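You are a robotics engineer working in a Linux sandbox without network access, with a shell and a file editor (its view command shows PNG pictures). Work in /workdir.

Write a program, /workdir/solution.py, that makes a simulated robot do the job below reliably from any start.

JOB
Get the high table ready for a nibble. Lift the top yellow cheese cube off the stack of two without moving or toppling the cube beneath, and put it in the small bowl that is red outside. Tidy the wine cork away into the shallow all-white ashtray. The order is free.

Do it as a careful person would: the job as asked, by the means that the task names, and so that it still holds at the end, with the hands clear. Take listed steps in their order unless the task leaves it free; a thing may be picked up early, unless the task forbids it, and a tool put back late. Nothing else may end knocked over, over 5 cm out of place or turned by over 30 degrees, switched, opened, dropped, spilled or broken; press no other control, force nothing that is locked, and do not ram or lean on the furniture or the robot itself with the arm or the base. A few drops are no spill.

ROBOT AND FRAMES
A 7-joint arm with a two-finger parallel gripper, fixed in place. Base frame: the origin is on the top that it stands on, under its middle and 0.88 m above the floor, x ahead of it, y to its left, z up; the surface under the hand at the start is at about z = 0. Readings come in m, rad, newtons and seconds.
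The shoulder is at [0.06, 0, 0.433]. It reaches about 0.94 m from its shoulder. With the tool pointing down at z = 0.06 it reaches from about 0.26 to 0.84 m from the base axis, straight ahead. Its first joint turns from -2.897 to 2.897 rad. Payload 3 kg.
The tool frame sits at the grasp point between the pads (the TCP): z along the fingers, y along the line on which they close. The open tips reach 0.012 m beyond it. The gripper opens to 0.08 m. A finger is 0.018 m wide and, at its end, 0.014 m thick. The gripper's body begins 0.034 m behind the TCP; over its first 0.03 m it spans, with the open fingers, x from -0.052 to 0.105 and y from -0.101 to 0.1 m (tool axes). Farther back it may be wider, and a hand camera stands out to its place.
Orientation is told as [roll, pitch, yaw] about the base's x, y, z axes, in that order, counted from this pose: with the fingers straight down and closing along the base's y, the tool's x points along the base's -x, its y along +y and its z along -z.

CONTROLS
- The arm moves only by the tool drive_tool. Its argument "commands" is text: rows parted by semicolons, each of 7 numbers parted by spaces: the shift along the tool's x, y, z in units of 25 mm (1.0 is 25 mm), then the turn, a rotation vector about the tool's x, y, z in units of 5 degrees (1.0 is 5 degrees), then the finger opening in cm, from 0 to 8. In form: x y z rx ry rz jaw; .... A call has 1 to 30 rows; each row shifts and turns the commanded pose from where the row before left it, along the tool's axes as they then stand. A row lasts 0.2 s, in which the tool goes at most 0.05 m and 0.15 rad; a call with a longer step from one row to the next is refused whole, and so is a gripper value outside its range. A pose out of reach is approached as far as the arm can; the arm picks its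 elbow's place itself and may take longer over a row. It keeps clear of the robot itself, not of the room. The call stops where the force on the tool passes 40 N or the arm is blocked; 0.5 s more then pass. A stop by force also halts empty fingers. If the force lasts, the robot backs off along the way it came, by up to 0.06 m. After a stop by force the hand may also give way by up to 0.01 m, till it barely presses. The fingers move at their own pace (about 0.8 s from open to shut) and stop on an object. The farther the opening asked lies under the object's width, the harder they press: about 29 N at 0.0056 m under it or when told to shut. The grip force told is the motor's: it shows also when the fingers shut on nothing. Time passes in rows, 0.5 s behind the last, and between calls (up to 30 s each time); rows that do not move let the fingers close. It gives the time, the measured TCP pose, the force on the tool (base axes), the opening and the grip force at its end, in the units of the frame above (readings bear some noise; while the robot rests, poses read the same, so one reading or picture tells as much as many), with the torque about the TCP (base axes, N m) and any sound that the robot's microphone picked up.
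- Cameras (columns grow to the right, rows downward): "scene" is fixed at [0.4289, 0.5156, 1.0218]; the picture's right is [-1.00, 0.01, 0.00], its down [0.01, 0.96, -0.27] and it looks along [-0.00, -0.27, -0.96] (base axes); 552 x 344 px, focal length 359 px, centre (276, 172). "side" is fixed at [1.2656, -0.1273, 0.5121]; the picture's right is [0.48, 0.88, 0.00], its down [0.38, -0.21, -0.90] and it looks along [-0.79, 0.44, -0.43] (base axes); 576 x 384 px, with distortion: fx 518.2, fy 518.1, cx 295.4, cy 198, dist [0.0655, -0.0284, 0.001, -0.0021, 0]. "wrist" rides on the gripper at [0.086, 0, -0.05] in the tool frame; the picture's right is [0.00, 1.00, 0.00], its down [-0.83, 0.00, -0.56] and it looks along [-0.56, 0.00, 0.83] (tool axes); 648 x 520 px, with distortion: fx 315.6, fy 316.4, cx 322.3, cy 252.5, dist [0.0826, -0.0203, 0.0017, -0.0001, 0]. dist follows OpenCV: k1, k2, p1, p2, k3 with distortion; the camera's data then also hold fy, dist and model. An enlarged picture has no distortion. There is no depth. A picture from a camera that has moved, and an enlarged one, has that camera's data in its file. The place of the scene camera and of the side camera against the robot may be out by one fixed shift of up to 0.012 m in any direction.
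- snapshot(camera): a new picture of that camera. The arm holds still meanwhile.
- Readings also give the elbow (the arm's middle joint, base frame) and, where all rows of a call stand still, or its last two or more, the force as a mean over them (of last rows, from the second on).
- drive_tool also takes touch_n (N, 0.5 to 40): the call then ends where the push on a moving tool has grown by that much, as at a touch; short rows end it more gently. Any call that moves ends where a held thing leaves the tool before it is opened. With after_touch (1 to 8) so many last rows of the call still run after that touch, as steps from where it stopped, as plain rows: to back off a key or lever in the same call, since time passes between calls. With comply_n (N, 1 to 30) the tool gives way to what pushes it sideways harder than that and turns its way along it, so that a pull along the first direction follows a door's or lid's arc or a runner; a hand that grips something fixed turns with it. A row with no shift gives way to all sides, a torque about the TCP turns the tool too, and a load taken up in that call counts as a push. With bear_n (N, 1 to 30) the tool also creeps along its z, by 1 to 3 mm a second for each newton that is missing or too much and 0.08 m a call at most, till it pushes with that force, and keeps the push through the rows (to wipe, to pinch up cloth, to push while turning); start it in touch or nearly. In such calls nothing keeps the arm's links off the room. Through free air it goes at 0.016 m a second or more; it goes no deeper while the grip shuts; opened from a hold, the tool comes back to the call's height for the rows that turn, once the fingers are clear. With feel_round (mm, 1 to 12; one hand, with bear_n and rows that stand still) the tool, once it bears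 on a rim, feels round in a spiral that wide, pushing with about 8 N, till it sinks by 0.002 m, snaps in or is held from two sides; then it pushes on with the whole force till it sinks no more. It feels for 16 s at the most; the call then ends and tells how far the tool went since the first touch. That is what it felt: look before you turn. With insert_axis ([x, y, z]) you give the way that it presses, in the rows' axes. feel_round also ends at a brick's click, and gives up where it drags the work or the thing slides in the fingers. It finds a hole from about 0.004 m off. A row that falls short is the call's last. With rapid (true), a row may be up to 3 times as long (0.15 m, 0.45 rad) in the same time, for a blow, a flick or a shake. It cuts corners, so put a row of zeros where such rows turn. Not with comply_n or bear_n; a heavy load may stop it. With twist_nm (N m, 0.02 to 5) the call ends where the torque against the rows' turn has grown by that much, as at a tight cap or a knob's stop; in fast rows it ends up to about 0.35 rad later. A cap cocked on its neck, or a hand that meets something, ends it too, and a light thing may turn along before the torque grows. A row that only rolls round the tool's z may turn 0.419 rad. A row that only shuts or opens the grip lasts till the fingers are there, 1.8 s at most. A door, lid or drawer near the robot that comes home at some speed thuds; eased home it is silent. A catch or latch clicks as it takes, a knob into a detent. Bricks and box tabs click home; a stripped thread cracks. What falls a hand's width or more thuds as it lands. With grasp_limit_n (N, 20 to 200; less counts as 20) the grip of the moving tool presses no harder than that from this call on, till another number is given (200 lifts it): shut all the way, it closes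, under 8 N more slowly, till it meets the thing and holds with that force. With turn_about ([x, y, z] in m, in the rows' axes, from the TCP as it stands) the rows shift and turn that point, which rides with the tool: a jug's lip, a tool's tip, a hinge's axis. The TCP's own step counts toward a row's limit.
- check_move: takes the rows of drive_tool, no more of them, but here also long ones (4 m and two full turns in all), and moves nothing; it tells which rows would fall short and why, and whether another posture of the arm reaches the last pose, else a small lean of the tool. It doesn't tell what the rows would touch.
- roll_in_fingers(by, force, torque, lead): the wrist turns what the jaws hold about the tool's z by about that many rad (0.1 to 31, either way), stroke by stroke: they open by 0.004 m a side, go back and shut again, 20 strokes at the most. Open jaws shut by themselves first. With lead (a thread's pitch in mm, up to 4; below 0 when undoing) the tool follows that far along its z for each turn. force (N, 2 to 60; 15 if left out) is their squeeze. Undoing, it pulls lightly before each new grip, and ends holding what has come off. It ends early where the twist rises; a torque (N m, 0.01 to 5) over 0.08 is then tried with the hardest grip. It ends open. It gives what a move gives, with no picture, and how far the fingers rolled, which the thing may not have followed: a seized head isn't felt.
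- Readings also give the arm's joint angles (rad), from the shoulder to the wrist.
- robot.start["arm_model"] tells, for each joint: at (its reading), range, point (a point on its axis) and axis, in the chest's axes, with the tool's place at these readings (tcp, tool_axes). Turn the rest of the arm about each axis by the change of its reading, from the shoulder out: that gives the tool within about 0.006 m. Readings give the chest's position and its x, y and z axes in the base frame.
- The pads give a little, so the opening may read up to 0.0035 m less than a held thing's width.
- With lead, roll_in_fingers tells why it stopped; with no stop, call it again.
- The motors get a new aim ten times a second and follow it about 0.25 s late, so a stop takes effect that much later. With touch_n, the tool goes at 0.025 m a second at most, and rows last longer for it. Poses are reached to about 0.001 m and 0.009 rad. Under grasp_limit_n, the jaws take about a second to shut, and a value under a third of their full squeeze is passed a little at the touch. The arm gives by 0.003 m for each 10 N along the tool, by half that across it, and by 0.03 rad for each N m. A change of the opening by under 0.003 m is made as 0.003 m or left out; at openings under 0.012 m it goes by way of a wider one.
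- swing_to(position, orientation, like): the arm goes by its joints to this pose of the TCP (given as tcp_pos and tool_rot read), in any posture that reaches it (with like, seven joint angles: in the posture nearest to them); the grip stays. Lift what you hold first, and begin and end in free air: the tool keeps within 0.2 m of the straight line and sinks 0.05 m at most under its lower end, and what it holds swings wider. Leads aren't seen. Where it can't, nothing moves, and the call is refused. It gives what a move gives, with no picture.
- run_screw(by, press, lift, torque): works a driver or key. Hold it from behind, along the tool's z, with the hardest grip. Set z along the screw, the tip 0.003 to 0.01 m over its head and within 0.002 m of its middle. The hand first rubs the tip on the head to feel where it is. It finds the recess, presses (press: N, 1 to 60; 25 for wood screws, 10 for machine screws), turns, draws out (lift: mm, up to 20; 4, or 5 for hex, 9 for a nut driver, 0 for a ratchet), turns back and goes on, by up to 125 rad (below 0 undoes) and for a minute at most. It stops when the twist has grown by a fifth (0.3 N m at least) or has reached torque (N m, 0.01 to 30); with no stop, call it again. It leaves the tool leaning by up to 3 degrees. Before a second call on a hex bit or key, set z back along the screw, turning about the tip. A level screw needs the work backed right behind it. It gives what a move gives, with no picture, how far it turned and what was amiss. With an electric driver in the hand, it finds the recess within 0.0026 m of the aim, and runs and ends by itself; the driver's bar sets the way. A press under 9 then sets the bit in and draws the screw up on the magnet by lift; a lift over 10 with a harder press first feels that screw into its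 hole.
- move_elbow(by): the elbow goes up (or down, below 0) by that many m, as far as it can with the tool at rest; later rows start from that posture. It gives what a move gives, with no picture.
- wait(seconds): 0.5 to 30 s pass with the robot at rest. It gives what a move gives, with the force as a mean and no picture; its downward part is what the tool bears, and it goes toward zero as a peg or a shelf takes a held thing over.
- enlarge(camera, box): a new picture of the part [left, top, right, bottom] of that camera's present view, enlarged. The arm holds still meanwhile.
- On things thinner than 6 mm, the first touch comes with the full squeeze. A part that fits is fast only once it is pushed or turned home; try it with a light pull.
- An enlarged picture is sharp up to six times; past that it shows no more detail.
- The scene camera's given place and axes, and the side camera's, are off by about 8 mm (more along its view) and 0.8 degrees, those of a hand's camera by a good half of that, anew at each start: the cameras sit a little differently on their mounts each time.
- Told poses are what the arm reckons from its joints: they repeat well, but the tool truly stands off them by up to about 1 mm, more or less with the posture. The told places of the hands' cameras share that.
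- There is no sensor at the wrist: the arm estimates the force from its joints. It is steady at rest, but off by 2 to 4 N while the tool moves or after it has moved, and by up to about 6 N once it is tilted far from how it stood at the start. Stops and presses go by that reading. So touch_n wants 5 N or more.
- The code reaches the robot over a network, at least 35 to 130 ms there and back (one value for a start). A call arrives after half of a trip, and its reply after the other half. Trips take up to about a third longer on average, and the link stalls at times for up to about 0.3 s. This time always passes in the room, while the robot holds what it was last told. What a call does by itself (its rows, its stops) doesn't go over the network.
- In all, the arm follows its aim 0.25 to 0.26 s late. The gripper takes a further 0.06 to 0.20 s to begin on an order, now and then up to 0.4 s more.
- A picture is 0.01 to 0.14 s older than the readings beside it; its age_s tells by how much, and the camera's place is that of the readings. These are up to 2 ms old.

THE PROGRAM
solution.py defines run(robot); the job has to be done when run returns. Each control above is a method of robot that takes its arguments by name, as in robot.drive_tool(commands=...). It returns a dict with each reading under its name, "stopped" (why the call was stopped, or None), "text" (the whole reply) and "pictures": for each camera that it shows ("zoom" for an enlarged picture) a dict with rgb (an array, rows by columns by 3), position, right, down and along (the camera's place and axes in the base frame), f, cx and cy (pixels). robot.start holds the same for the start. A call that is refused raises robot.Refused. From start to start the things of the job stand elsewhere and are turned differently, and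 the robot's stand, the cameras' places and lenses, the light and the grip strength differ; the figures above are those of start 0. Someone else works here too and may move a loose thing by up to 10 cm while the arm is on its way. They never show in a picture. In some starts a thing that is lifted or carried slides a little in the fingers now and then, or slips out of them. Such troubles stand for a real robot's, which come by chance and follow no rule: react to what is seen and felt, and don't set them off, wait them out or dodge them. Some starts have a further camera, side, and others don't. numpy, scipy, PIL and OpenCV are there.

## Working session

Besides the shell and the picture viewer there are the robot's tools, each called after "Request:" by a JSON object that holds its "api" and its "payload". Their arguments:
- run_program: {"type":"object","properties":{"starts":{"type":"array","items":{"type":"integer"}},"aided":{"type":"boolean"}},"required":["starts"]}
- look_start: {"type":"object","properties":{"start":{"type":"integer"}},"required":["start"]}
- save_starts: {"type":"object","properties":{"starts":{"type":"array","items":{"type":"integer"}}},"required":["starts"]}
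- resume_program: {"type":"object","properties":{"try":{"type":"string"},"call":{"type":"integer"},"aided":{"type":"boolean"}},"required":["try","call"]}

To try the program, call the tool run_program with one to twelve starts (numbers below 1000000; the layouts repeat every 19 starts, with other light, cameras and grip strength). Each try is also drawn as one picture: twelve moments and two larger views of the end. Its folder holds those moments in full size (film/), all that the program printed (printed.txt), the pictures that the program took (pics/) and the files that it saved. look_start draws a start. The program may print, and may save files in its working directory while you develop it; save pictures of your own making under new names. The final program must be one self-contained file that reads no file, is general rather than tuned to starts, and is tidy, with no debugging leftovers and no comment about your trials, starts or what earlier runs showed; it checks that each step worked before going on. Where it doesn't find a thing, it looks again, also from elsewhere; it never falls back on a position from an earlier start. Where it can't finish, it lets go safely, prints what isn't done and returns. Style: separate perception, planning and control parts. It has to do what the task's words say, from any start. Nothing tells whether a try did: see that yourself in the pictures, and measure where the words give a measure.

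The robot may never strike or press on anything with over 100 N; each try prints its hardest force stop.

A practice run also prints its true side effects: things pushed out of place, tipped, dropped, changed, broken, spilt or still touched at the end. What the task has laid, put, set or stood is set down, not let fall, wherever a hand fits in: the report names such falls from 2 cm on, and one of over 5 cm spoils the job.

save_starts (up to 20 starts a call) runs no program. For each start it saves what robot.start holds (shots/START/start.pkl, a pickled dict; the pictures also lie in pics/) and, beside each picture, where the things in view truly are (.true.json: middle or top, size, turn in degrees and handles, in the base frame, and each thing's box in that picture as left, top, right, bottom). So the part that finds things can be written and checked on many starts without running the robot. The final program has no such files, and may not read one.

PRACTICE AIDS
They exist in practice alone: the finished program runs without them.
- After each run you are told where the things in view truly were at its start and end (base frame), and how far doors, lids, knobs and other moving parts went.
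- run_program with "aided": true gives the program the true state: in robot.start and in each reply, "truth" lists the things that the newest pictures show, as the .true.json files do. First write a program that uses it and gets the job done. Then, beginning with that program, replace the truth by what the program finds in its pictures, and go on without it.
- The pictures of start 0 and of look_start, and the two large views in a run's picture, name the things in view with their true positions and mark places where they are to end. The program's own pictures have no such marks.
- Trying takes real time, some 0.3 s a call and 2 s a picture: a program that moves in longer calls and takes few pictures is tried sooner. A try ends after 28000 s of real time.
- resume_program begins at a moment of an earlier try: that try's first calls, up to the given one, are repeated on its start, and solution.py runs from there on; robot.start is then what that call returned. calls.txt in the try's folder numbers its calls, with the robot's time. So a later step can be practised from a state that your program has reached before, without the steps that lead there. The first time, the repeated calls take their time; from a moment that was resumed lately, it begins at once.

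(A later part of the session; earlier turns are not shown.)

Request:
{"api": "run_program", "payload": {"starts": [0,1,2,5,8,9,13,15,16,17,18,6], "aided": true}}

```text
start 0: the program ran to its end; ended at 51 s after 47 calls; force stops 0; side effects: none; picture: runs/007_start0/film.png
truly, at the start (base frame, m): hard cheese cube middle [0.426, 0.231, 0.036], turned 130.0 degrees; ramekin middle [0.704, 0.111, 0.021], turned -72.0 degrees; wine cork middle [0.301, 0.335, 0.01], turned 130.0 degrees; white ashtray middle [0.644, 0.558, 0.014], turned -72.0 degrees; hard cheese cube middle [0.426, 0.231, 0.012], turned 130.0 degrees
truly, at the end (base frame, m): hard cheese cube middle [0.705, 0.111, 0.017], turned 100.0 degrees; ramekin middle [0.704, 0.111, 0.021], turned -72.0 degrees; wine cork middle [0.644, 0.558, 0.019], turned 135.0 degrees; white ashtray middle [0.644, 0.558, 0.014], turned -72.0 degrees; hard cheese cube middle [0.426, 0.231, 0.012], turned 130.0 degrees
truly, parts that move: near black bar stool seat turns from 0 (shut) to 360 (open) degrees: -0 at the start, -0 to -0 on the way, -0 at the end; far beige bar stool seat turns from 0 (shut) to 360 (open) degrees: 0 at the start, 0 to 0 on the way, 0 at the end; near beige bar stool seat turns from 0 (shut) to 360 (open) degrees: 0 at the start, 0 to 0 on the way, 0 at the end
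0.005  0.   ] None [0.0, 0.0, 0.1] 0.0499 5.8 []
move [0.426 0.231 0.106] err mm [ 0.7 -0.9 -0.1] rot [-0.002  0.003  0.002] None [-0.1, 0.6, 0.6] 0.0499 6.7 []
move [0.426 0.231 0.046] err mm [-0.4 -0.3 -0.3] rot [-0.003 -0.005  0.   ] None [1.6, -0.4, 1.2] 0.0499 8.5 []
grip 0 0.0252 19.6 10.4
move [0.4256 0.2308 0.1   ] err mm [-0.5  1.3 -0.4] rot [0. 0. 0.] None [1.6, -0.5, -0.1] 0.0252 11.8 []
move [0.6796 0.0943 0.17  ] err mm [-0.6 -2.1  1.7] rot [ 0.001 -0.004  0.001] None [0.9, 0.5, 0.2] 0.0252 14.1 []
move [0.704 0.111 0.09 ] err mm [ 0.4  0.6 -0.5] rot [0.003 0.004 0.004] None [0.1, -1.6, -1.2] 0.0252 15.4 []
move [0.704 0.111 0.09 ] err mm [0.1 0.6 0.1] rot [0.003 0.004 0.004] None [0.7, -1.9, 1.3] 0.0252 16.3 []
move [0.704 0.111 0.03 ] err mm [ 0.3  0.  -1.1] rot [-0.002  0.    -0.002] None [1.0, -0.8, 1.7] 0.0252 20.1 []
grip 0.0302 0.0302 0.1 21.2
move [0.7036 0.1111 0.1   ] err mm [-0.5  0.1 -0.2] rot [0. 0. 0.] None [1.4, -0.2, 0.4] 0.0302 22.8 []
move [0.6817 0.1105 0.17  ] err mm [-0.3 -1.2 -0.3] rot [ 0.    -0.002  0.003] None [1.6, 0.2, 1.2] 0.0302 23.8 []
move [0.6184 0.5374 0.17  ] err mm [-0.5 -0.3  1.8] rot [ 0.     0.    -0.005] None [1.8, -2.2, 1.4] 0.08 26.7 []
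move [0.2938 0.3092 0.17  ] err mm [-0.7  0.4 -1.5] rot [-0.003 -0.005  0.005] None [1.2, -0.4, 0.2] 0.08 29.5 []
move [0.301  0.335  0.0765] err mm [ 0.2  0.5 -0.4] rot [ 0.     0.002 -0.009] None [2.2, -0.4, 0.9] 0.0522 31.0 []
move [0.301  0.335  0.0765] err mm [ 0.1 -0.7  0.4] rot [ 0.004  0.003 -0.002] None [-0.1, -0.2, 1.1] 0.049 31.9 []
move [0.301  0.335  0.0165] err mm [-0.3  1.1 -1. ] rot [-0.003 -0.002  0.001] None [0.5, -0.9, 3.3] 0.049 33.9 []
grip 0 0.02 17.5 35.8
move [0.3006 0.3361 0.1   ] err mm [ 0.7 -0.3  0.9] rot [ 0.     0.001 -0.002] None [1.7, -0.4, 0.0] 0.02 37.5 []
move [0.6142 0.5417 0.17  ] err mm [ 0.9 -1.6  0. ] rot [-0.005 -0.     0.003] None [-0.2, -1.6, 0.3] 0.02 40.3 []
move [0.644 0.558 0.09 ] err mm [ 0.3 -0.4 -0.6] rot [ 0.003  0.001 -0.001] None [0.9, -0.5, -0.5] 0.02 41.7 []
move [0.644 0.558 0.09 ] err mm [0.3 0.9 0.9] rot [ 0.003  0.001 -0.001] None [1.2, -0.5, -0.3] 0.02 42.6 []
move [0.644  0.558  0.0255] err mm [ 0.2  0.5 -0.9] rot [-0.004 -0.004 -0.   ] None [0.7, -1.3, 1.5] 0.02 46.6 []
grip 0.025 0.0252 0.1 47.7
move [0.6443 0.5584 0.1   ] err mm [-0.6 -0.4 -0.3] rot [0. 0. 0.] None [2.1, -1.0, 0.9] 0.0252 49.5 []
move [0.6184 0.5374 0.17  ] err mm [0.3 0.6 0.1] rot [-0.002 -0.     0.002] None [0.8, -0.4, 0.0] 0.0252 50.6 []

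start 1: the program ran to its end; ended at 57 s after 47 calls; force stops 0; side effects: none; picture: runs/007_start1/film.png
truly, at the start (base frame, m): hard cheese cube middle [0.409, -0.161, 0.036], turned 87.0 degrees; ramekin middle [0.849, -0.155, 0.021], turned -61.0 degrees; wine cork middle [0.388, 0.0, 0.01], turned 87.0 degrees; white ashtray middle [0.408, 0.135, 0.014], turned -162.0 degrees; hard cheese cube middle [0.409, -0.161, 0.012], turned 87.0 degrees
truly, at the end (base frame, m): hard cheese cube middle [0.849, -0.154, 0.017], turned 79.0 degrees; ramekin middle [0.849, -0.155, 0.021], turned -61.0 degrees; wine cork middle [0.408, 0.135, 0.019], turned 111.0 degrees; white ashtray middle [0.408, 0.135, 0.014], turned -162.0 degrees; hard cheese cube middle [0.409, -0.161, 0.012], turned 87.0 degrees
truly, parts that move: far beige bar stool seat turns from 0 (shut) to 360 (open) degrees: 0 at the start, 0 to 0 on the way, 0 at the end; near beige bar stool seat turns from 0 (shut) to 360 (open) degrees: 0 at the start, 0 to 0 on the way, 0 at the end
 [-1.4 -0.2  0. ] rot [-0.005  0.     0.002] None [-1.0, 1.2, 0.0] 0.0502 10.4 []
move [ 0.409 -0.161  0.048] err mm [ 0.2  0.3 -0.3] rot [0.004 0.004 0.001] None [0.0, 1.4, 0.2] 0.0502 12.4 []
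grip 0 0.0251 18.6 14.5
move [ 0.4092 -0.1606  0.1   ] err mm [-0.2  0.1  0.1] rot [0. 0. 0.] None [-1.2, 2.3, -3.2] 0.0251 15.9 []
move [ 0.8212 -0.1456  0.17  ] err mm [-0.4  0.7  1.8] rot [-0.    -0.004 -0.004] None [-1.5, 1.8, -1.1] 0.0251 18.8 []
move [ 0.849 -0.155  0.09 ] err mm [ 0.2 -0.7  0.7] rot [-0.005 -0.001  0.   ] None [-2.0, 1.1, -0.9] 0.0251 20.3 []
move [ 0.849 -0.155  0.09 ] err mm [ 0.9  1.  -0.6] rot [0.005 0.    0.005] None [-2.1, 0.4, -0.9] 0.0251 21.2 []
move [ 0.849 -0.155  0.036] err mm [-0.1 -0.9 -0.3] rot [-0.002  0.     0.001] None [-1.4, 0.0, 0.9] 0.0251 24.6 []
grip 0.030100000000000002 0.03 0.1 26.2
move [ 0.849  -0.1559  0.1   ] err mm [-0.4  0.3  0.4] rot [0. 0. 0.] None [-1.2, 2.4, -2.0] 0.03 27.8 []
move [ 0.8241 -0.1297  0.17  ] err mm [-0.2 -0.1 -0.6] rot [ 0.002 -0.    -0.001] None [0.1, 0.6, -2.1] 0.03 29.1 []
move [0.3809 0.1228 0.17  ] err mm [-0.4 -1.5  1.5] rot [-0.005 -0.002  0.002] None [0.7, 1.3, -1.9] 0.0802 33.2 []
move [0.3622 0.0064 0.17  ] err mm [ 1.  -0.3  0.8] rot [-0.003  0.002 -0.007] None [-2.2, 2.5, 0.4] 0.0802 34.5 []
move [0.388  0.     0.0745] err mm [-0.1 -0.9 -0.8] rot [ 0.007 -0.003  0.002] None [-0.2, 1.0, 0.8] 0.0509 37.2 []
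move [0.388  0.     0.0745] err mm [0.2 0.9 0.6] rot [ 0.     0.001 -0.   ] None [0.1, 0.3, -0.3] 0.0509 38.1 []
move [0.388  0.     0.0145] err mm [-0.3  0.3 -0.8] rot [ 0.     0.001 -0.   ] None [-1.0, 1.2, 0.3] 0.0509 40.1 []
grip 0 0.0198 19.6 42.4
move [3.875e-01 2.000e-04 1.000e-01] err mm [0.3 0.3 0.2] rot [-0.    -0.001  0.   ] None [-1.5, 0.9, -1.2] 0.0198 44.2 []
move [0.3918 0.1105 0.17  ] err mm [ 0.7 -0.6  0. ] rot [-0.002 -0.006  0.001] None [-0.7, 0.4, -0.9] 0.0198 46.5 []
move [0.408 0.135 0.09 ] err mm [-1.3 -0.4 -0.8] rot [ 0.001  0.007 -0.002] None [0.1, 1.0, -0.4] 0.0198 48.0 []
move [0.408 0.135 0.09 ] err mm [ 0.7 -0.3  0.3] rot [ 0.001 -0.006 -0.002] None [-0.1, 0.9, -0.5] 0.0198 48.9 []
move [0.408  0.135  0.0235] err mm [ 0.2 -0.2  0.2] rot [0.    0.    0.003] None [-0.2, -0.1, 0.0] 0.0198 52.9 []
grip 0.024800000000000003 0.0247 0.0 54.0
move [0.4082 0.1346 0.1   ] err mm [-0.1  0.   0. ] rot [0. 0. 0.] None [0.1, 1.2, -0.2] 0.0247 55.8 []
move [0.4    0.1216 0.17  ] err mm [-0.1  0.6 -0.2] rot [ 0.002 -0.    -0.001] None [0.1, 0.8, -1.6] 0.0247 56.8 []

start 2: the program ran to its end; ended at 53 s after 47 calls; force stops 0; side effects: none; picture: runs/007_start2/film.png
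truly, at the start (base frame, m): hard cheese cube middle [0.448, 0.203, 0.036], turned 130.0 degrees; ramekin middle [0.799, 0.263, 0.021], turned -96.0 degrees; wine cork middle [0.323, 0.306, 0.01], turned 130.0 degrees; white ashtray middle [0.62, 0.544, 0.014], turned 33.0 degrees; hard cheese cube middle [0.448, 0.203, 0.012], turned 130.0 degrees
truly, at the end (base frame, m): hard cheese cube middle [0.799, 0.262, 0.017], turned 109.0 degrees; ramekin middle [0.799, 0.263, 0.021], turned -96.0 degrees; wine cork middle [0.621, 0.544, 0.018], turned 135.0 degrees; white ashtray middle [0.62, 0.544, 0.014], turned 33.0 degrees; hard cheese cube middle [0.448, 0.203, 0.012], turned 130.0 degrees
truly, parts that move: near black bar stool seat turns from 0 (shut) to 360 (open) degrees: -0 at the start, -0 to -0 on the way, -0 at the end; far beige bar stool seat turns from 0 (shut) to 360 (open) degrees: 0 at the start, 0 to 0 on the way, 0 at the end; near beige bar stool seat turns from 0 (shut) to 360 (open) degrees: 0 at the start, 0 to 0 on the way, 0 at the end
one [0.0, -0.7, 1.0] 0.05 8.2 []
move [0.448 0.203 0.108] err mm [-0.2 -1.   0.4] rot [-0.003 -0.001  0.002] None [0.0, 0.1, 0.7] 0.05 9.9 []
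move [0.448 0.203 0.048] err mm [ 0.1  1.1 -0.6] rot [-0.003  0.     0.002] None [-0.3, 0.8, 0.4] 0.05 11.9 []
grip 0 0.0253 18.1 13.6
move [0.4476 0.2036 0.1   ] err mm [-0.1  0.3 -0.6] rot [-0.002 -0.     0.   ] None [0.8, -0.1, -1.2] 0.0253 15.0 []
move [0.7765 0.2569 0.17  ] err mm [0.1 1.2 0.8] rot [0.003 0.007 0.002] None [-0.3, -0.1, 0.4] 0.0253 17.5 []
move [0.799 0.263 0.09 ] err mm [0.7 0.1 1. ] rot [-0.003 -0.008 -0.007] None [-0.2, 1.4, 1.3] 0.0253 18.8 []
move [0.799 0.263 0.09 ] err mm [-1.   0.5 -1.2] rot [0.005 0.    0.001] None [0.0, 0.3, 1.0] 0.0253 19.8 []
move [0.799 0.263 0.036] err mm [ 0.7 -0.3 -1.1] rot [-0.003  0.006  0.001] None [1.5, 1.6, -0.5] 0.0253 23.3 []
grip 0.0303 0.0302 0.2 24.6
move [0.7997 0.2627 0.1   ] err mm [-0.5 -0.1 -0.2] rot [ 0.    -0.002 -0.   ] None [-1.1, -1.0, -1.6] 0.0302 26.2 []
move [0.7882 0.2634 0.17  ] err mm [-0.1 -0.  -0.2] rot [-0.004 -0.005  0.001] None [2.1, 0.1, -1.7] 0.0302 27.1 []
move [0.6271 0.525  0.17  ] err mm [-0.5  0.4 -0.3] rot [ 0.009  0.003 -0.004] None [0.1, 0.4, 0.2] 0.0798 29.5 []
move [0.3155 0.299  0.17  ] err mm [-0.7  0.5  1. ] rot [-0.006 -0.002  0.005] None [0.4, 0.3, 0.3] 0.0798 32.2 []
move [0.323  0.306  0.0745] err mm [-0.1  0.4 -0.5] rot [-0.003  0.006 -0.002] None [1.6, -1.1, 0.1] 0.0495 33.6 []
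move [0.323  0.306  0.0745] err mm [ 0.8 -0.8  0.4] rot [ 0.004 -0.005 -0.003] None [0.7, -0.5, -0.4] 0.0495 34.5 []
move [0.323  0.306  0.0145] err mm [-0.1  0.8  0.1] rot [0.    0.001 0.002] None [1.9, 0.3, -0.1] 0.0495 36.5 []
grip 0 0.02 19.1 38.4
move [0.3229 0.3068 0.1   ] err mm [-0.1 -0.7 -0.1] rot [-0.     0.001  0.   ] None [0.2, 0.9, -1.6] 0.02 40.2 []
move [0.6091 0.5321 0.17  ] err mm [ 0.   0.3 -1.8] rot [0.002 0.003 0.004] None [-0.3, -0.4, 0.3] 0.02 42.9 []
move [0.62  0.544 0.09 ] err mm [0.3 0.7 1.1] rot [-0.007  0.002 -0.002] None [0.6, -0.2, -1.0] 0.02 44.1 []
move [0.62  0.544 0.09 ] err mm [-0.8 -0.2 -0.2] rot [ 0.002  0.001 -0.004] None [0.3, 0.9, -0.1] 0.02 45.0 []
move [0.62   0.544  0.0235] err mm [ 0.6  0.4 -0.7] rot [ 0.002 -0.003  0.003] None [-0.6, 0.8, 0.1] 0.02 49.0 []
grip 0.025 0.025 0.0 50.1
move [0.6207 0.5444 0.1   ] err mm [ 0.1 -0.1  0.6] rot [0. 0. 0.] None [1.0, 0.1, -0.4] 0.025 51.9 []
move [0.6052 0.5251 0.17  ] err mm [-0.2  0.1 -1.3] rot [-0.005  0.    -0.001] None [0.2, 0.5, 0.0] 0.025 52.9 []

start 5: the program ran to its end; ended at 47 s after 47 calls; force stops 0; side effects: none; picture: runs/007_start5/film.png
truly, at the start (base frame, m): hard cheese cube middle [0.407, 0.238, 0.036], turned 132.0 degrees; ramekin middle [0.714, 0.346, 0.021], turned 43.0 degrees; wine cork middle [0.278, 0.337, 0.01], turned 132.0 degrees; white ashtray middle [0.348, 0.433, 0.014], turned 80.0 degrees; hard cheese cube middle [0.407, 0.238, 0.012], turned 132.0 degrees
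truly, at the end (base frame, m): hard cheese cube middle [0.714, 0.346, 0.017], turned 118.0 degrees; ramekin middle [0.714, 0.346, 0.021], turned 43.0 degrees; wine cork middle [0.348, 0.434, 0.019], turned 147.0 degrees; white ashtray middle [0.348, 0.433, 0.014], turned 80.0 degrees; hard cheese cube middle [0.407, 0.238, 0.012], turned 132.0 degrees
truly, parts that move: far beige bar stool seat turns from 0 (shut) to 360 (open) degrees: 0 at the start, 0 to 0 on the way, 0 at the end; near beige bar stool seat turns from 0 (shut) to 360 (open) degrees: 0 at the start, 0 to 0 on the way, 0 at the end
-0.8, -0.5, 1.1] 0.0499 5.5 []
move [0.407 0.238 0.106] err mm [-0.2 -0.3  0.3] rot [ 0.005 -0.002 -0.001] None [0.3, 0.2, 1.1] 0.0499 6.3 []
move [0.407 0.238 0.046] err mm [-0.4 -0.3  0.5] rot [-0.004 -0.004 -0.003] None [-1.0, 0.2, 0.9] 0.0499 8.3 []
grip 0 0.0253 17.3 10.3
move [0.4068 0.2379 0.1   ] err mm [0.3 0.9 0.4] rot [0. 0. 0.] None [0.0, 0.5, 0.8] 0.026 11.7 []
move [0.7063 0.3341 0.17  ] err mm [ 0.3 -1.5 -1.1] rot [-0.002  0.005  0.006] None [-0.7, -0.3, -0.1] 0.0251 14.1 []
move [0.714 0.346 0.09 ] err mm [0.3 0.1 0.3] rot [-0.    -0.002 -0.002] None [-0.7, 0.5, 1.5] 0.0251 15.4 []
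move [0.714 0.346 0.09 ] err mm [-0.1  0.2 -0.1] rot [-0.    -0.002 -0.   ] None [-1.3, 0.4, 1.6] 0.0251 16.2 []
move [0.714 0.346 0.03 ] err mm [0.2 0.2 1.1] rot [ 0.     0.    -0.002] None [-1.4, 0.1, 4.3] 0.0251 19.8 []
grip 0.030100000000000002 0.0301 0.1 20.8
move [0.7138 0.346  0.1   ] err mm [ 0.1 -0.1 -0.2] rot [ 0.    -0.002  0.002] None [-0.5, 0.9, 0.9] 0.0301 22.4 []
move [0.6977 0.3258 0.17  ] err mm [-0.3  0.3 -1.2] rot [ 0.007  0.005 -0.001] None [0.6, -0.8, 0.0] 0.0301 23.3 []
move [0.331  0.4078 0.17  ] err mm [0.2 1.2 1.7] rot [ 0.    -0.002  0.007] None [0.4, 0.6, 0.6] 0.0798 26.1 []
move [0.2562 0.3304 0.17  ] err mm [ 1.1 -1.3  0.1] rot [-0.007 -0.003 -0.005] None [-0.9, -0.9, 0.3] 0.0798 27.4 []
move [0.278  0.337  0.0745] err mm [-0.2  0.2 -0.2] rot [ 0.009 -0.    -0.002] None [-0.9, 0.6, 0.9] 0.055 28.7 []
move [0.278  0.337  0.0745] err mm [ 0.   0.1 -0.3] rot [-0.004  0.004 -0.002] None [-1.3, 0.2, 1.1] 0.0499 29.6 []
move [0.278  0.337  0.0145] err mm [0.1 0.2 0.1] rot [ 0.002 -0.004 -0.002] None [0.1, -0.7, 0.9] 0.0499 31.3 []
grip 0 0.02 17.8 33.6
move [0.2781 0.3372 0.1   ] err mm [-0.3 -0.2 -0.3] rot [-0.     0.002 -0.   ] None [-0.2, 0.7, 0.7] 0.02 35.3 []
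move [0.3422 0.4067 0.17  ] err mm [1.  0.3 0.5] rot [-0.005 -0.004  0.009] None [-1.2, -0.1, 0.1] 0.02 36.6 []
move [0.348 0.433 0.09 ] err mm [-0.1 -1.2 -0.7] rot [ 0.002 -0.    -0.006] None [-0.2, 0.5, 0.2] 0.02 37.8 []
move [0.348 0.433 0.09 ] err mm [-0.2  0.4  0.6] rot [ 0.002 -0.002  0.003] None [-0.7, 0.1, 1.0] 0.02 38.6 []
move [0.348  0.433  0.0235] err mm [0.1 0.9 0.1] rot [-0.005  0.005  0.003] None [1.1, 0.3, 0.8] 0.02 42.6 []
grip 0.025 0.0248 0.1 43.7
move [0.3482 0.4338 0.1   ] err mm [-0.2 -1.2  0.5] rot [0. 0. 0.] None [-0.2, 0.1, 0.6] 0.0248 45.4 []
move [0.318  0.4133 0.17  ] err mm [-0.2  1.1  0.3] rot [0.002 0.002 0.006] None [-0.4, 0.5, -0.1] 0.0248 46.5 []

start 8: the program ran to its end; ended at 50 s after 47 calls; force stops 0; side effects: none; picture: runs/007_start8/film.png
truly, at the start (base frame, m): hard cheese cube middle [0.343, 0.246, 0.036], turned 138.0 degrees; ramekin middle [0.599, 0.418, 0.021], turned 102.0 degrees; wine cork middle [0.204, 0.33, 0.01], turned 138.0 degrees; white ashtray middle [0.354, 0.6, 0.014], turned -166.0 degrees; hard cheese cube middle [0.343, 0.246, 0.012], turned 138.0 degrees
truly, at the end (base frame, m): hard cheese cube middle [0.599, 0.418, 0.017], turned 128.0 degrees; ramekin middle [0.599, 0.418, 0.021], turned 102.0 degrees; wine cork middle [0.353, 0.6, 0.018], turned 154.0 degrees; white ashtray middle [0.354, 0.6, 0.014], turned -166.0 degrees; hard cheese cube middle [0.343, 0.246, 0.012], turned 138.0 degrees; near beige bar stool seat middle [0.26, 0.707, -0.24], turned to 0.0 degrees (shut 0.0, open 360.0)
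truly, parts that move: near beige bar stool seat turns from 0 (shut) to 360 (open) degrees: 0 at the start, 0 to 0 on the way, 0 at the end; far beige bar stool seat turns from 0 (shut) to 360 (open) degrees: 0 at the start, 0 to 0 on the way, 0 at the end
1.3] 0.0501 6.5 []
move [0.343 0.246 0.106] err mm [-0.2  0.   0.8] rot [0.002 0.004 0.003] None [-0.7, -0.1, 1.8] 0.0501 7.3 []
move [0.343 0.246 0.046] err mm [ 0.6  0.5 -0.4] rot [-0.007 -0.005 -0.006] None [-0.7, 2.2, 2.8] 0.0501 9.3 []
grip 0 0.0252 17.8 11.2
move [0.3436 0.2465 0.1   ] err mm [-0.7 -0.5  0.2] rot [0. 0. 0.] None [-1.3, 0.6, -0.3] 0.0252 12.6 []
move [0.5754 0.3883 0.17  ] err mm [-0.   0.1  0.5] rot [ 0.    -0.002  0.007] None [-0.6, 1.1, -1.4] 0.0252 14.9 []
move [0.599 0.418 0.09 ] err mm [-0.2 -0.5 -0.1] rot [ 0.002  0.002 -0.005] None [-0.5, 0.9, -0.5] 0.0252 16.2 []
move [0.599 0.418 0.09 ] err mm [ 0.9 -0.1 -0.1] rot [0.002 0.    0.006] None [-0.1, 0.8, 0.7] 0.0252 17.1 []
move [0.599 0.418 0.03 ] err mm [ 0.2  1.  -0.4] rot [ 0.002  0.002 -0.005] None [-2.1, 2.0, 0.8] 0.0252 20.7 []
grip 0.0302 0.0302 0.1 21.8
move [0.5992 0.419  0.1   ] err mm [ 0.3 -0.6  0.2] rot [-0.    -0.002  0.   ] None [-1.0, 2.3, -0.2] 0.0302 23.4 []
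move [0.5859 0.4107 0.17  ] err mm [-0.7 -0.6  0.5] rot [ 0.002 -0.    -0.002] None [-1.1, 2.5, 0.2] 0.0302 24.4 []
move [0.3693 0.5893 0.17  ] err mm [1.2 1.3 1.3] rot [-0.002 -0.002  0.003] None [-0.4, 1.9, -0.8] 0.0801 26.6 []
move [0.2088 0.3269 0.17  ] err mm [ 0.8 -0.7 -0.2] rot [-0.005 -0.007  0.003] None [0.3, 1.6, 1.1] 0.0801 29.1 []
move [0.204  0.33   0.0745] err mm [-0.3 -0.3 -0.9] rot [ 0.006  0.003 -0.003] None [0.2, 1.6, 0.8] 0.0501 30.5 []
move [0.204  0.33   0.0745] err mm [ 0.2  0.2 -0.1] rot [-0.003  0.002 -0.001] None [-0.7, 1.7, 0.9] 0.0501 31.4 []
move [0.204  0.33   0.0145] err mm [ 0.2  0.  -0.1] rot [-0.003  0.002 -0.001] None [-0.8, 0.7, 2.5] 0.0501 33.1 []
grip 0 0.0199 17.5 35.2
move [0.2041 0.3301 0.1   ] err mm [-0.2 -0.4  0.1] rot [0. 0. 0.] None [1.0, 1.5, 0.9] 0.0199 37.0 []
move [0.3268 0.5816 0.17  ] err mm [ 1.5 -0.5  0.8] rot [-0.002 -0.     0.005] None [0.1, 1.8, 0.2] 0.0199 39.3 []
move [0.354 0.6   0.09 ] err mm [0.  0.3 1.3] rot [-0.003 -0.01  -0.005] None [-1.1, 1.9, 0.9] 0.0199 40.6 []
move [0.354 0.6   0.09 ] err mm [-0.4  0.1 -0.3] rot [0.004 0.002 0.003] None [-1.2, 2.3, 0.6] 0.0199 41.5 []
move [0.354  0.6    0.0235] err mm [-0.5 -0.1 -0.1] rot [0.004 0.002 0.003] None [-1.7, 2.2, 1.2] 0.0199 45.5 []
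grip 0.024900000000000002 0.0249 0.0 46.6
move [0.3534 0.5999 0.1   ] err mm [ 1.  -0.1 -0.2] rot [0. 0. 0.] None [-1.6, 2.4, -0.4] 0.0249 48.3 []
move [0.3485 0.5716 0.17  ] err mm [ 0.6 -0.3  0. ] rot [-0.005 -0.     0.   ] None [-0.7, 2.1, -0.4] 0.0249 49.5 []

start 9: the program ran to its end; ended at 40 s after 36 calls; force stops 0; side effects: none; picture: runs/007_start9/film.png
truly, at the start (base frame, m): hard cheese cube middle [0.408, 0.278, 0.036], turned 138.0 degrees; ramekin middle [0.682, 0.549, 0.021], turned 112.0 degrees; wine cork middle [0.27, 0.363, 0.01], turned 138.0 degrees; white ashtray middle [0.465, 0.63, 0.014], turned -31.0 degrees; hard cheese cube middle [0.408, 0.278, 0.012], turned 138.0 degrees
truly, at the end (base frame, m): hard cheese cube middle [0.408, 0.278, 0.036], turned 138.0 degrees; ramekin middle [0.682, 0.549, 0.021], turned 112.0 degrees; wine cork middle [0.465, 0.629, 0.019], turned 148.0 degrees; white ashtray middle [0.465, 0.63, 0.014], turned -31.0 degrees; hard cheese cube middle [0.408, 0.278, 0.012], turned 138.0 degrees; near beige bar stool seat middle [0.327, 0.739, -0.24], turned to 0.0 degrees (shut 0.0, open 360.0)
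truly, parts that move: far beige bar stool seat turns from 0 (shut) to 360 (open) degrees: 0 at the start, 0 to 0 on the way, 0 at the end; near beige bar stool seat turns from 0 (shut) to 360 (open) degrees: 0 at the start, 0 to 0 on the way, 0 at the end
move [0.637  0.5173 0.17  ] err mm [-0.3  0.5  1.8] rot [-0.004  0.002 -0.002] None [-0.4, -1.5, -0.3] 0.0799 2.6 []
move [0.4015 0.2558 0.17  ] err mm [-0.4 -0.5 -2. ] rot [ 0.005 -0.    -0.003] None [0.4, -1.6, 0.3] 0.0799 5.3 []
move [0.408 0.278 0.108] err mm [0.2 0.9 0.4] rot [-0.     0.001 -0.   ] None [0.6, -0.8, 0.2] 0.05 6.9 []
move [0.408 0.278 0.108] err mm [ 0.5 -0.8  0.2] rot [0.001 0.    0.002] None [0.6, -0.2, -0.6] 0.05 7.9 []
move [0.408 0.278 0.048] err mm [ 1.   0.1 57.3] rot [0.001 0.    0.002] None [0.9, -0.3, -0.4] 0.05 8.8 []
grip 0 0.0 14.2 11.9
move [0.4089 0.2781 0.1   ] err mm [-0.1 -0.1  0.4] rot [0. 0. 0.] None [0.8, 0.7, -0.2] 0.0 12.9 []
LOST
move [0.4663 0.608  0.17  ] err mm [ 0.1 -0.9 -0.3] rot [-0.002  0.005  0.003] None [0.9, -1.6, -0.2] 0.0796 15.4 []
move [0.2666 0.3298 0.17  ] err mm [ 0.4 -0.2 -1.8] rot [-0.005 -0.008 -0.001] None [0.5, -0.2, 0.1] 0.0796 18.0 []
move [0.27   0.363  0.0745] err mm [-0.5 -0.1 -0.4] rot [0.005 0.    0.002] None [0.5, -1.2, 0.0] 0.0518 19.4 []
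move [0.27   0.363  0.0745] err mm [0.4 0.6 0.2] rot [0.005 0.002 0.002] None [0.6, -1.1, -0.3] 0.0497 20.4 []
move [0.27   0.363  0.0145] err mm [ 0.3 -0.1  0.1] rot [-0.003  0.002  0.002] None [0.1, -0.4, 0.9] 0.0497 22.4 []
grip 0 0.0198 21.0 25.0
move [0.2704 0.363  0.1   ] err mm [ 0.1 -0.6  0.2] rot [0. 0. 0.] None [0.5, -2.0, 1.1] 0.0198 26.9 []
move [0.4543 0.628  0.17  ] err mm [ 0.4 -0.5  0.7] rot [-0.002  0.002  0.001] None [0.6, -2.3, 0.7] 0.0198 29.4 []
move [0.465 0.63  0.09 ] err mm [ 0.3  0.2 -0.1] rot [-0.003 -0.005  0.001] None [-0.3, -1.5, 0.2] 0.0198 30.8 []
move [0.465 0.63  0.09 ] err mm [0.  0.3 0.1] rot [ 0.005 -0.003  0.001] None [-0.5, -1.7, 0.4] 0.0198 31.8 []
move [0.465  0.63   0.0235] err mm [-0.1  0.3  0.6] rot [-0.001  0.002 -0.006] None [0.7, -1.1, 1.5] 0.0198 35.8 []
grip 0.024800000000000003 0.0248 0.0 37.0
move [0.4649 0.6304 0.1   ] err mm [ 0.  -0.3  0.2] rot [-0.    -0.002 -0.   ] None [-0.3, -0.7, 0.2] 0.0248 38.8 []
move [0.447  0.6283 0.17  ] err mm [-0.3 -0.5 -1.3] rot [-0.     0.005  0.005] None [0.5, -1.5, -0.1] 0.0248 39.9 []

start 13: the program ran to its end; ended at 45 s after 47 calls; force stops 0; side effects: none; picture: runs/007_start13/film.png
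truly, at the start (base frame, m): hard cheese cube middle [0.337, 0.272, 0.036], turned 141.0 degrees; ramekin middle [0.377, 0.368, 0.021], turned -159.0 degrees; wine cork middle [0.194, 0.349, 0.01], turned 141.0 degrees; white ashtray middle [0.328, 0.533, 0.014], turned -110.0 degrees; hard cheese cube middle [0.337, 0.272, 0.012], turned 141.0 degrees
truly, at the end (base frame, m): hard cheese cube middle [0.378, 0.367, 0.017], turned 138.0 degrees; ramekin middle [0.377, 0.368, 0.021], turned -160.0 degrees; wine cork middle [0.328, 0.532, 0.019], turned 154.0 degrees; white ashtray middle [0.328, 0.533, 0.014], turned -110.0 degrees; hard cheese cube middle [0.337, 0.272, 0.012], turned 141.0 degrees
truly, parts that move: far beige bar stool seat turns from 0 (shut) to 360 (open) degrees: 0 at the start, 0 to 0 on the way, 0 at the end; near beige bar stool seat turns from 0 (shut) to 360 (open) degrees: 0 at the start, 0 to 0 on the way, 0 at the end
 [0.337 0.272 0.106] err mm [ 0.6  0.4 -0.2] rot [ 0.002 -0.002 -0.011] None [-2.3, 2.1, -1.4] 0.0499 5.2 []
move [0.337 0.272 0.046] err mm [0.2 0.1 0.6] rot [0.002 0.001 0.002] None [-1.1, 1.7, -0.7] 0.0499 7.0 []
grip 0 0.0253 21.1 8.3
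move [0.3372 0.272  0.1   ] err mm [-0.9 -0.4  0.1] rot [ 0.     0.001 -0.   ] None [-3.6, 1.2, -1.6] 0.0253 9.7 []
move [0.3645 0.3506 0.17  ] err mm [0.9 0.3 0.3] rot [-0.002 -0.     0.001] None [-1.1, 2.4, -1.6] 0.0253 11.0 []
move [0.377 0.368 0.09 ] err mm [-0.3  0.1 -0.6] rot [-0.002 -0.002  0.005] None [-1.4, 2.8, -0.5] 0.0253 12.4 []
move [0.377 0.368 0.09 ] err mm [-0.4 -0.2  0.3] rot [-0.001 -0.002 -0.004] None [-1.9, 3.0, -0.9] 0.0253 13.3 []
move [0.377 0.368 0.03 ] err mm [ 0.2 -0.2 -0.9] rot [-0.002  0.002  0.006] None [-0.9, 1.1, 0.7] 0.0253 17.1 []
grip 0.0303 0.0301 0.2 18.4
move [0.3773 0.3678 0.1   ] err mm [-0.5 -0.6  0.8] rot [ 0.    -0.002 -0.   ] None [-0.6, 2.4, -0.4] 0.0301 20.0 []
move [0.3668 0.3524 0.17  ] err mm [ 0.2  1.  -0.2] rot [-0.001  0.    -0.001] None [-1.7, 1.7, -1.3] 0.0301 21.2 []
move [0.3245 0.5087 0.17  ] err mm [-0.3  0.5 -1.3] rot [ 0.002  0.005 -0.003] None [-0.4, 1.5, 0.3] 0.0796 23.0 []
move [0.1832 0.3218 0.17  ] err mm [ 0.5 -1.   0.1] rot [-0.002 -0.007  0.003] None [-1.3, 1.7, 0.4] 0.0796 24.9 []
move [0.194  0.349  0.0745] err mm [-0.5 -0.3  0.1] rot [0.003 0.012 0.   ] None [-1.4, 0.5, -0.3] 0.0497 26.2 []
move [0.194  0.349  0.0745] err mm [-0.3  0.1  0.2] rot [-0.    -0.003 -0.002] None [-0.5, 2.2, 0.6] 0.0497 27.1 []
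move [0.194  0.349  0.0145] err mm [ 0.2  0.6 -0.6] rot [-0.    -0.003 -0.002] None [-0.6, 2.8, -0.8] 0.0497 29.1 []
grip 0 0.0198 20.4 30.9
move [0.1942 0.3494 0.1   ] err mm [-0.5 -0.5  0.2] rot [0. 0. 0.] None [-1.0, 1.8, -0.5] 0.0198 32.6 []
move [0.3025 0.4927 0.17  ] err mm [1.2 1.  0.1] rot [ 0.     0.003 -0.002] None [-1.9, 2.9, 0.2] 0.0198 34.3 []
move [0.328 0.533 0.09 ] err mm [ 0.2 -0.4  0.1] rot [ 0.004 -0.002 -0.   ] None [-1.6, 1.8, 0.0] 0.0198 35.6 []
move [0.328 0.533 0.09 ] err mm [-1.   0.  -0.3] rot [ 0.004 -0.002 -0.   ] None [-1.2, 1.3, -0.9] 0.0198 36.5 []
move [0.328  0.533  0.0235] err mm [-0.2 -0.2  0.3] rot [-0.007  0.    -0.001] None [-2.6, 1.1, -0.6] 0.0198 40.6 []
grip 0.024800000000000003 0.0246 0.0 41.8
move [0.3277 0.5327 0.1   ] err mm [-0.1 -0.1 -0.7] rot [0. 0. 0.] None [-1.2, 0.9, 0.2] 0.0246 43.6 []
move [0.3195 0.5069 0.17  ] err mm [-0.3 -0.1 -0.1] rot [ 0.002 -0.003 -0.   ] None [-2.2, 1.7, -1.7] 0.0246 44.6 []

start 15: the program ran to its end; ended at 58 s after 47 calls; force stops 0; side effects: none; picture: runs/007_start15/film.png
truly, at the start (base frame, m): hard cheese cube middle [0.365, 0.254, 0.036], turned 132.0 degrees; ramekin middle [0.744, 0.3, 0.021], turned 102.0 degrees; wine cork middle [0.237, 0.354, 0.01], turned 132.0 degrees; white ashtray middle [0.317, 0.594, 0.014], turned -29.0 degrees; hard cheese cube middle [0.365, 0.254, 0.012], turned 132.0 degrees
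truly, at the end (base frame, m): hard cheese cube middle [0.744, 0.302, 0.017], turned 113.0 degrees; ramekin middle [0.744, 0.301, 0.021], turned 102.0 degrees; wine cork middle [0.316, 0.595, 0.019], turned 157.0 degrees; white ashtray middle [0.317, 0.594, 0.014], turned -29.0 degrees; hard cheese cube middle [0.365, 0.254, 0.012], turned 132.0 degrees; near beige bar stool seat middle [0.335, 0.721, -0.24], turned to 0.0 degrees (shut 0.0, open 360.0)
truly, parts that move: near black bar stool seat turns from 0 (shut) to 360 (open) degrees: -0 at the start, -0 to -0 on the way, -0 at the end; near beige bar stool seat turns from 0 (shut) to 360 (open) degrees: 0 at the start, 0 to 0 on the way, 0 at the end; far beige bar stool seat turns from 0 (shut) to 360 (open) degrees: 0 at the start, 0 to 0 on the way, 0 at the end
ne [1.2, -0.2, 1.7] 0.05 8.5 []
move [0.365 0.254 0.106] err mm [ 0.5 -0.1  0.6] rot [-0.002 -0.005  0.   ] None [-0.5, 0.8, 1.3] 0.05 9.5 []
move [0.365 0.254 0.046] err mm [ 0.   0.  -0.9] rot [ 0.    -0.003  0.   ] None [-0.5, -0.9, 0.3] 0.05 11.5 []
grip 0 0.0254 17.3 14.1
move [0.365 0.254 0.1  ] err mm [ 0.   0.7 -0.1] rot [-0.002  0.002  0.   ] None [0.5, 0.6, -1.2] 0.0254 15.5 []
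move [0.7188 0.2751 0.17  ] err mm [ 0.5 -0.2  1.7] rot [0.005 0.    0.001] None [-1.1, 0.7, -0.5] 0.0254 18.3 []
move [0.744 0.3   0.09 ] err mm [-1.2  0.4 -1.1] rot [-0.002 -0.002 -0.001] None [0.1, -0.3, 0.3] 0.0254 19.8 []
move [0.744 0.3   0.09 ] err mm [ 0.2 -0.5  0.4] rot [-0.002 -0.002 -0.001] None [0.1, -0.4, 0.1] 0.0254 20.7 []
move [0.744 0.3   0.03 ] err mm [ 0.6 -0.2 -0.4] rot [ 0.002  0.007 -0.001] None [-0.5, 0.3, 1.4] 0.0254 24.6 []
grip 0.0304 0.0302 0.1 25.9
move [0.7445 0.2999 0.1   ] err mm [-0.2 -0.2  0.1] rot [0. 0. 0.] None [-0.8, 0.1, -0.6] 0.0302 27.7 []
move [0.7314 0.2903 0.17  ] err mm [-0.  -0.2 -0.3] rot [ 0.    -0.004  0.   ] None [-0.3, -0.2, 0.5] 0.0302 28.9 []
move [0.3105 0.5828 0.17  ] err mm [0.6 0.2 0.6] rot [-0.004 -0.002  0.003] None [-0.5, 0.7, 0.7] 0.0797 33.1 []
move [0.2297 0.3275 0.17  ] err mm [0.7 0.8 1.5] rot [ 0.     0.005 -0.005] None [-0.1, 0.1, 0.0] 0.0797 36.0 []
move [0.237  0.354  0.0745] err mm [-0.3 -0.2 -0.5] rot [ 0.001 -0.004  0.005] None [0.3, 0.1, 0.6] 0.0499 37.6 []
move [0.237  0.354  0.0745] err mm [0.3 0.6 0.2] rot [ 0.002 -0.003 -0.004] None [-1.2, -0.4, -0.1] 0.0497 38.6 []
move [0.237  0.354  0.0145] err mm [-0.4 -0.1  0.4] rot [-0.005  0.    -0.001] None [-0.8, -0.1, 0.7] 0.0497 40.6 []
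grip 0 0.0202 17.9 43.0
move [0.2363 0.3536 0.1   ] err mm [ 0.1  0.  -0.1] rot [0.    0.002 0.   ] None [-1.3, 0.3, -1.2] 0.0202 44.8 []
move [0.3119 0.584  0.17  ] err mm [ 0.7 -0.2  0.2] rot [ 0.004 -0.002  0.005] None [0.3, -0.5, 0.9] 0.0202 47.1 []
move [0.317 0.594 0.09 ] err mm [0.3 0.2 0.7] rot [ 0.004 -0.002  0.003] None [0.6, 0.7, -0.3] 0.0202 48.4 []
move [0.317 0.594 0.09 ] err mm [-0.7 -0.2 -0.6] rot [-0.005 -0.004 -0.006] None [-0.2, -0.8, 1.4] 0.0202 49.4 []
move [0.317  0.594  0.0235] err mm [-0.6 -0.3 -0.3] rot [0.004 0.    0.003] None [-0.3, 0.4, 0.3] 0.0202 53.4 []
grip 0.0252 0.025 0.1 54.6
move [0.3164 0.5937 0.1   ] err mm [ 0.7 -0.3 -0.1] rot [0. 0. 0.] None [0.7, 0.0, 1.3] 0.025 56.4 []
move [0.308  0.5697 0.17  ] err mm [-0.3  0.1 -0.5] rot [0.002 0.    0.001] None [-0.5, 1.5, -0.4] 0.025 57.4 []

start 16: the program ran to its end; ended at 46 s after 47 calls; force stops 0; side effects: none; picture: runs/007_start16/film.png
truly, at the start (base frame, m): hard cheese cube middle [0.365, 0.286, 0.036], turned 141.0 degrees; ramekin middle [0.567, 0.437, 0.021], turned -43.0 degrees; wine cork middle [0.222, 0.363, 0.01], turned 141.0 degrees; white ashtray middle [0.343, 0.442, 0.014], turned -109.0 degrees; hard cheese cube middle [0.365, 0.286, 0.012], turned 141.0 degrees
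truly, at the end (base frame, m): hard cheese cube middle [0.568, 0.435, 0.017], turned 131.0 degrees; ramekin middle [0.567, 0.436, 0.021], turned -43.0 degrees; wine cork middle [0.342, 0.441, 0.019], turned 148.0 degrees; white ashtray middle [0.343, 0.442, 0.014], turned -109.0 degrees; hard cheese cube middle [0.365, 0.286, 0.012], turned 141.0 degrees
truly, parts that move: near beige bar stool seat turns from 0 (shut) to 360 (open) degrees: 0 at the start, 0 to 0 on the way, 0 at the end
 0.9] 0.0499 5.1 []
move [0.365 0.286 0.106] err mm [-0.2  0.7 -0.6] rot [-0.004 -0.005  0.005] None [-1.0, 1.2, 0.8] 0.0499 6.0 []
move [0.365 0.286 0.046] err mm [ 0.1 -0.4 -0.1] rot [ 0.005 -0.002 -0.004] None [-0.2, 0.7, 1.5] 0.0499 7.8 []
grip 0 0.0253 17.8 9.6
move [0.3649 0.2855 0.1   ] err mm [ 0.6 -0.8  0.1] rot [0. 0. 0.] None [-1.9, -0.3, 0.3] 0.0253 11.0 []
move [0.5317 0.4262 0.17  ] err mm [ 0.5  0.9 -0.2] rot [0.002 0.005 0.004] None [-0.7, 0.1, 0.1] 0.0253 12.9 []
move [0.567 0.437 0.09 ] err mm [0.6 0.8 0.2] rot [-0.003 -0.004 -0.005] None [-1.5, 0.9, 1.5] 0.0253 14.1 []
move [0.567 0.437 0.09 ] err mm [-0.4 -0.5  0. ] rot [-0.003 -0.003  0.004] None [-1.7, 1.7, 0.9] 0.0253 15.0 []
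move [0.567 0.437 0.03 ] err mm [-0.2 -1.  -1.4] rot [ 0.003  0.003 -0.003] None [-1.6, -0.2, 1.0] 0.0253 18.8 []
grip 0.0303 0.0298 0.1 20.4
move [0.567  0.4359 0.1   ] err mm [-1.1  0.2  0.2] rot [0. 0. 0.] None [-1.2, 0.3, 0.6] 0.0303 21.9 []
move [0.5512 0.4179 0.17  ] err mm [ 0.3 -0.2 -0.1] rot [0.003 0.004 0.002] None [-1.0, 0.8, 0.8] 0.0303 22.9 []
move [0.3237 0.4224 0.17  ] err mm [0.5 0.4 0.6] rot [ 0.004 -0.009 -0.001] None [-1.3, -0.3, 1.4] 0.08 24.8 []
move [0.1966 0.3495 0.17  ] err mm [ 0.1 -0.7  1. ] rot [-0.003 -0.002  0.001] None [-0.7, 1.2, 0.9] 0.08 26.3 []
move [0.222  0.363  0.0745] err mm [-0.2  0.3 -1.1] rot [-0.004  0.005  0.003] None [-1.3, 0.2, 1.5] 0.0499 27.6 []
move [0.222  0.363  0.0745] err mm [-0.1  0.   0.1] rot [ 0.002  0.002 -0.004] None [-0.7, -0.1, 1.6] 0.0499 28.4 []
move [0.222  0.363  0.0145] err mm [-0.1  0.3 -0.1] rot [ 0.002  0.002 -0.004] None [-0.7, -0.4, 1.1] 0.0499 30.4 []
grip 0 0.0199 18.8 32.3
move [0.2216 0.3629 0.1   ] err mm [-0.3 -0.1  0.3] rot [0. 0. 0.] None [-1.3, 0.3, -0.2] 0.0199 34.0 []
move [0.3507 0.4304 0.17  ] err mm [ 0.2 -1.  -0.1] rot [-0.002 -0.     0.005] None [-2.1, -0.2, 0.9] 0.0199 35.7 []
move [0.343 0.442 0.09 ] err mm [0.6 0.5 0.4] rot [-0.002 -0.007 -0.003] None [-1.8, 1.4, 1.8] 0.0199 37.0 []
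move [0.343 0.442 0.09 ] err mm [-0.2  0.   0.3] rot [-0.002  0.003  0.   ] None [-1.7, 1.2, 1.9] 0.0199 37.8 []
move [0.343  0.442  0.0235] err mm [-0.6 -0.6 -0.1] rot [ 0.007  0.003 -0.001] None [-0.9, 0.4, 1.7] 0.0199 41.8 []
grip 0.024900000000000002 0.0249 0.0 43.1
move [0.3424 0.4415 0.1   ] err mm [0.2 0.2 0.4] rot [ 0.     0.002 -0.002] None [-2.5, 1.7, 0.7] 0.0249 44.9 []
move [0.3485 0.4127 0.17  ] err mm [-0.2 -1.  -0.3] rot [ 0.    -0.003  0.004] None [-0.4, -0.3, 0.1] 0.0249 46.0 []

start 17: the program ran to its end; ended at 49 s after 47 calls; force stops 0; side effects: none; picture: runs/007_start17/film.png
truly, at the start (base frame, m): hard cheese cube middle [0.394, 0.232, 0.036], turned 129.0 degrees; ramekin middle [0.593, 0.259, 0.021], turned 12.0 degrees; wine cork middle [0.27, 0.337, 0.01], turned 129.0 degrees; white ashtray middle [0.204, 0.444, 0.014], turned 142.0 degrees; hard cheese cube middle [0.394, 0.232, 0.012], turned 129.0 degrees
truly, at the end (base frame, m): hard cheese cube middle [0.594, 0.258, 0.017], turned 116.0 degrees; ramekin middle [0.594, 0.259, 0.021], turned 12.0 degrees; wine cork middle [0.204, 0.442, 0.019], turned 163.0 degrees; white ashtray middle [0.204, 0.444, 0.014], turned 142.0 degrees; hard cheese cube middle [0.394, 0.232, 0.012], turned 129.0 degrees
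truly, parts that move: far beige bar stool seat turns from 0 (shut) to 360 (open) degrees: 0 at the start, 0 to 0 on the way, 0 at the end; near beige bar stool seat turns from 0 (shut) to 360 (open) degrees: 0 at the start, 0 to 0 on the way, 0 at the end
-0.4, -0.1] 0.0501 6.4 []
move [0.394 0.232 0.106] err mm [1.  0.1 0.7] rot [-0.003 -0.003  0.002] None [-0.3, -0.4, -0.7] 0.0501 7.2 []
move [0.394 0.232 0.046] err mm [-0.4 -0.6 -0.1] rot [ 0.005 -0.002  0.002] None [0.5, -0.3, 0.2] 0.0501 9.2 []
grip 0 0.0252 20.1 11.1
move [0.3935 0.2313 0.1   ] err mm [ 0.2 -0.3 -0.6] rot [0. 0. 0.] None [0.1, 0.8, -1.6] 0.0252 12.5 []
move [0.5737 0.2528 0.17  ] err mm [ 1.3  0.8 -0.1] rot [-0.001  0.004 -0.005] None [-0.3, 0.0, -1.3] 0.0251 14.1 []
move [0.593 0.259 0.09 ] err mm [-0.9  0.4  0. ] rot [0. 0. 0.] None [-0.5, -0.7, -0.5] 0.025 15.5 []
move [0.593 0.259 0.09 ] err mm [ 0.1 -0.4  0.1] rot [0. 0. 0.] None [-1.0, 0.2, -0.5] 0.025 16.4 []
move [0.593 0.259 0.03 ] err mm [ 0.1  0.  -0.6] rot [0. 0. 0.] None [-0.9, -0.1, 1.9] 0.0251 20.2 []
grip 0.030100000000000002 0.0302 0.0 22.2
move [0.5936 0.2589 0.1   ] err mm [-0.9 -0.4  0.2] rot [ 0.002 -0.    -0.   ] None [-0.6, 0.7, -1.7] 0.0303 23.7 []
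move [0.5902 0.2414 0.17  ] err mm [-0.5 -0.1 -0.3] rot [-0.007 -0.002 -0.002] None [-0.4, -0.2, -1.0] 0.0303 24.7 []
move [0.1985 0.4231 0.17  ] err mm [ 0.7  1.9 -0.1] rot [0.007 0.01  0.001] None [-0.6, 0.0, -1.0] 0.08 27.6 []
move [0.249  0.2918 0.17  ] err mm [-0.5 -0.8 -1.8] rot [-0.011 -0.009 -0.003] None [-0.1, 0.8, 0.2] 0.08 29.1 []
move [0.27   0.337  0.0745] err mm [ 1.2 -0.5 -0.6] rot [0.007 0.005 0.007] None [-0.9, 0.3, -0.3] 0.0562 30.4 []
move [0.27   0.337  0.0745] err mm [-0.4 -0.3  0.6] rot [-0.003 -0.002 -0.003] None [-2.2, 1.4, -0.4] 0.0501 31.2 []
move [0.27   0.337  0.0145] err mm [ 0.2  0.7 -0.7] rot [ 0.004  0.004 -0.001] None [0.9, -0.1, -0.6] 0.0501 33.3 []
grip 0 0.0198 19.8 35.6
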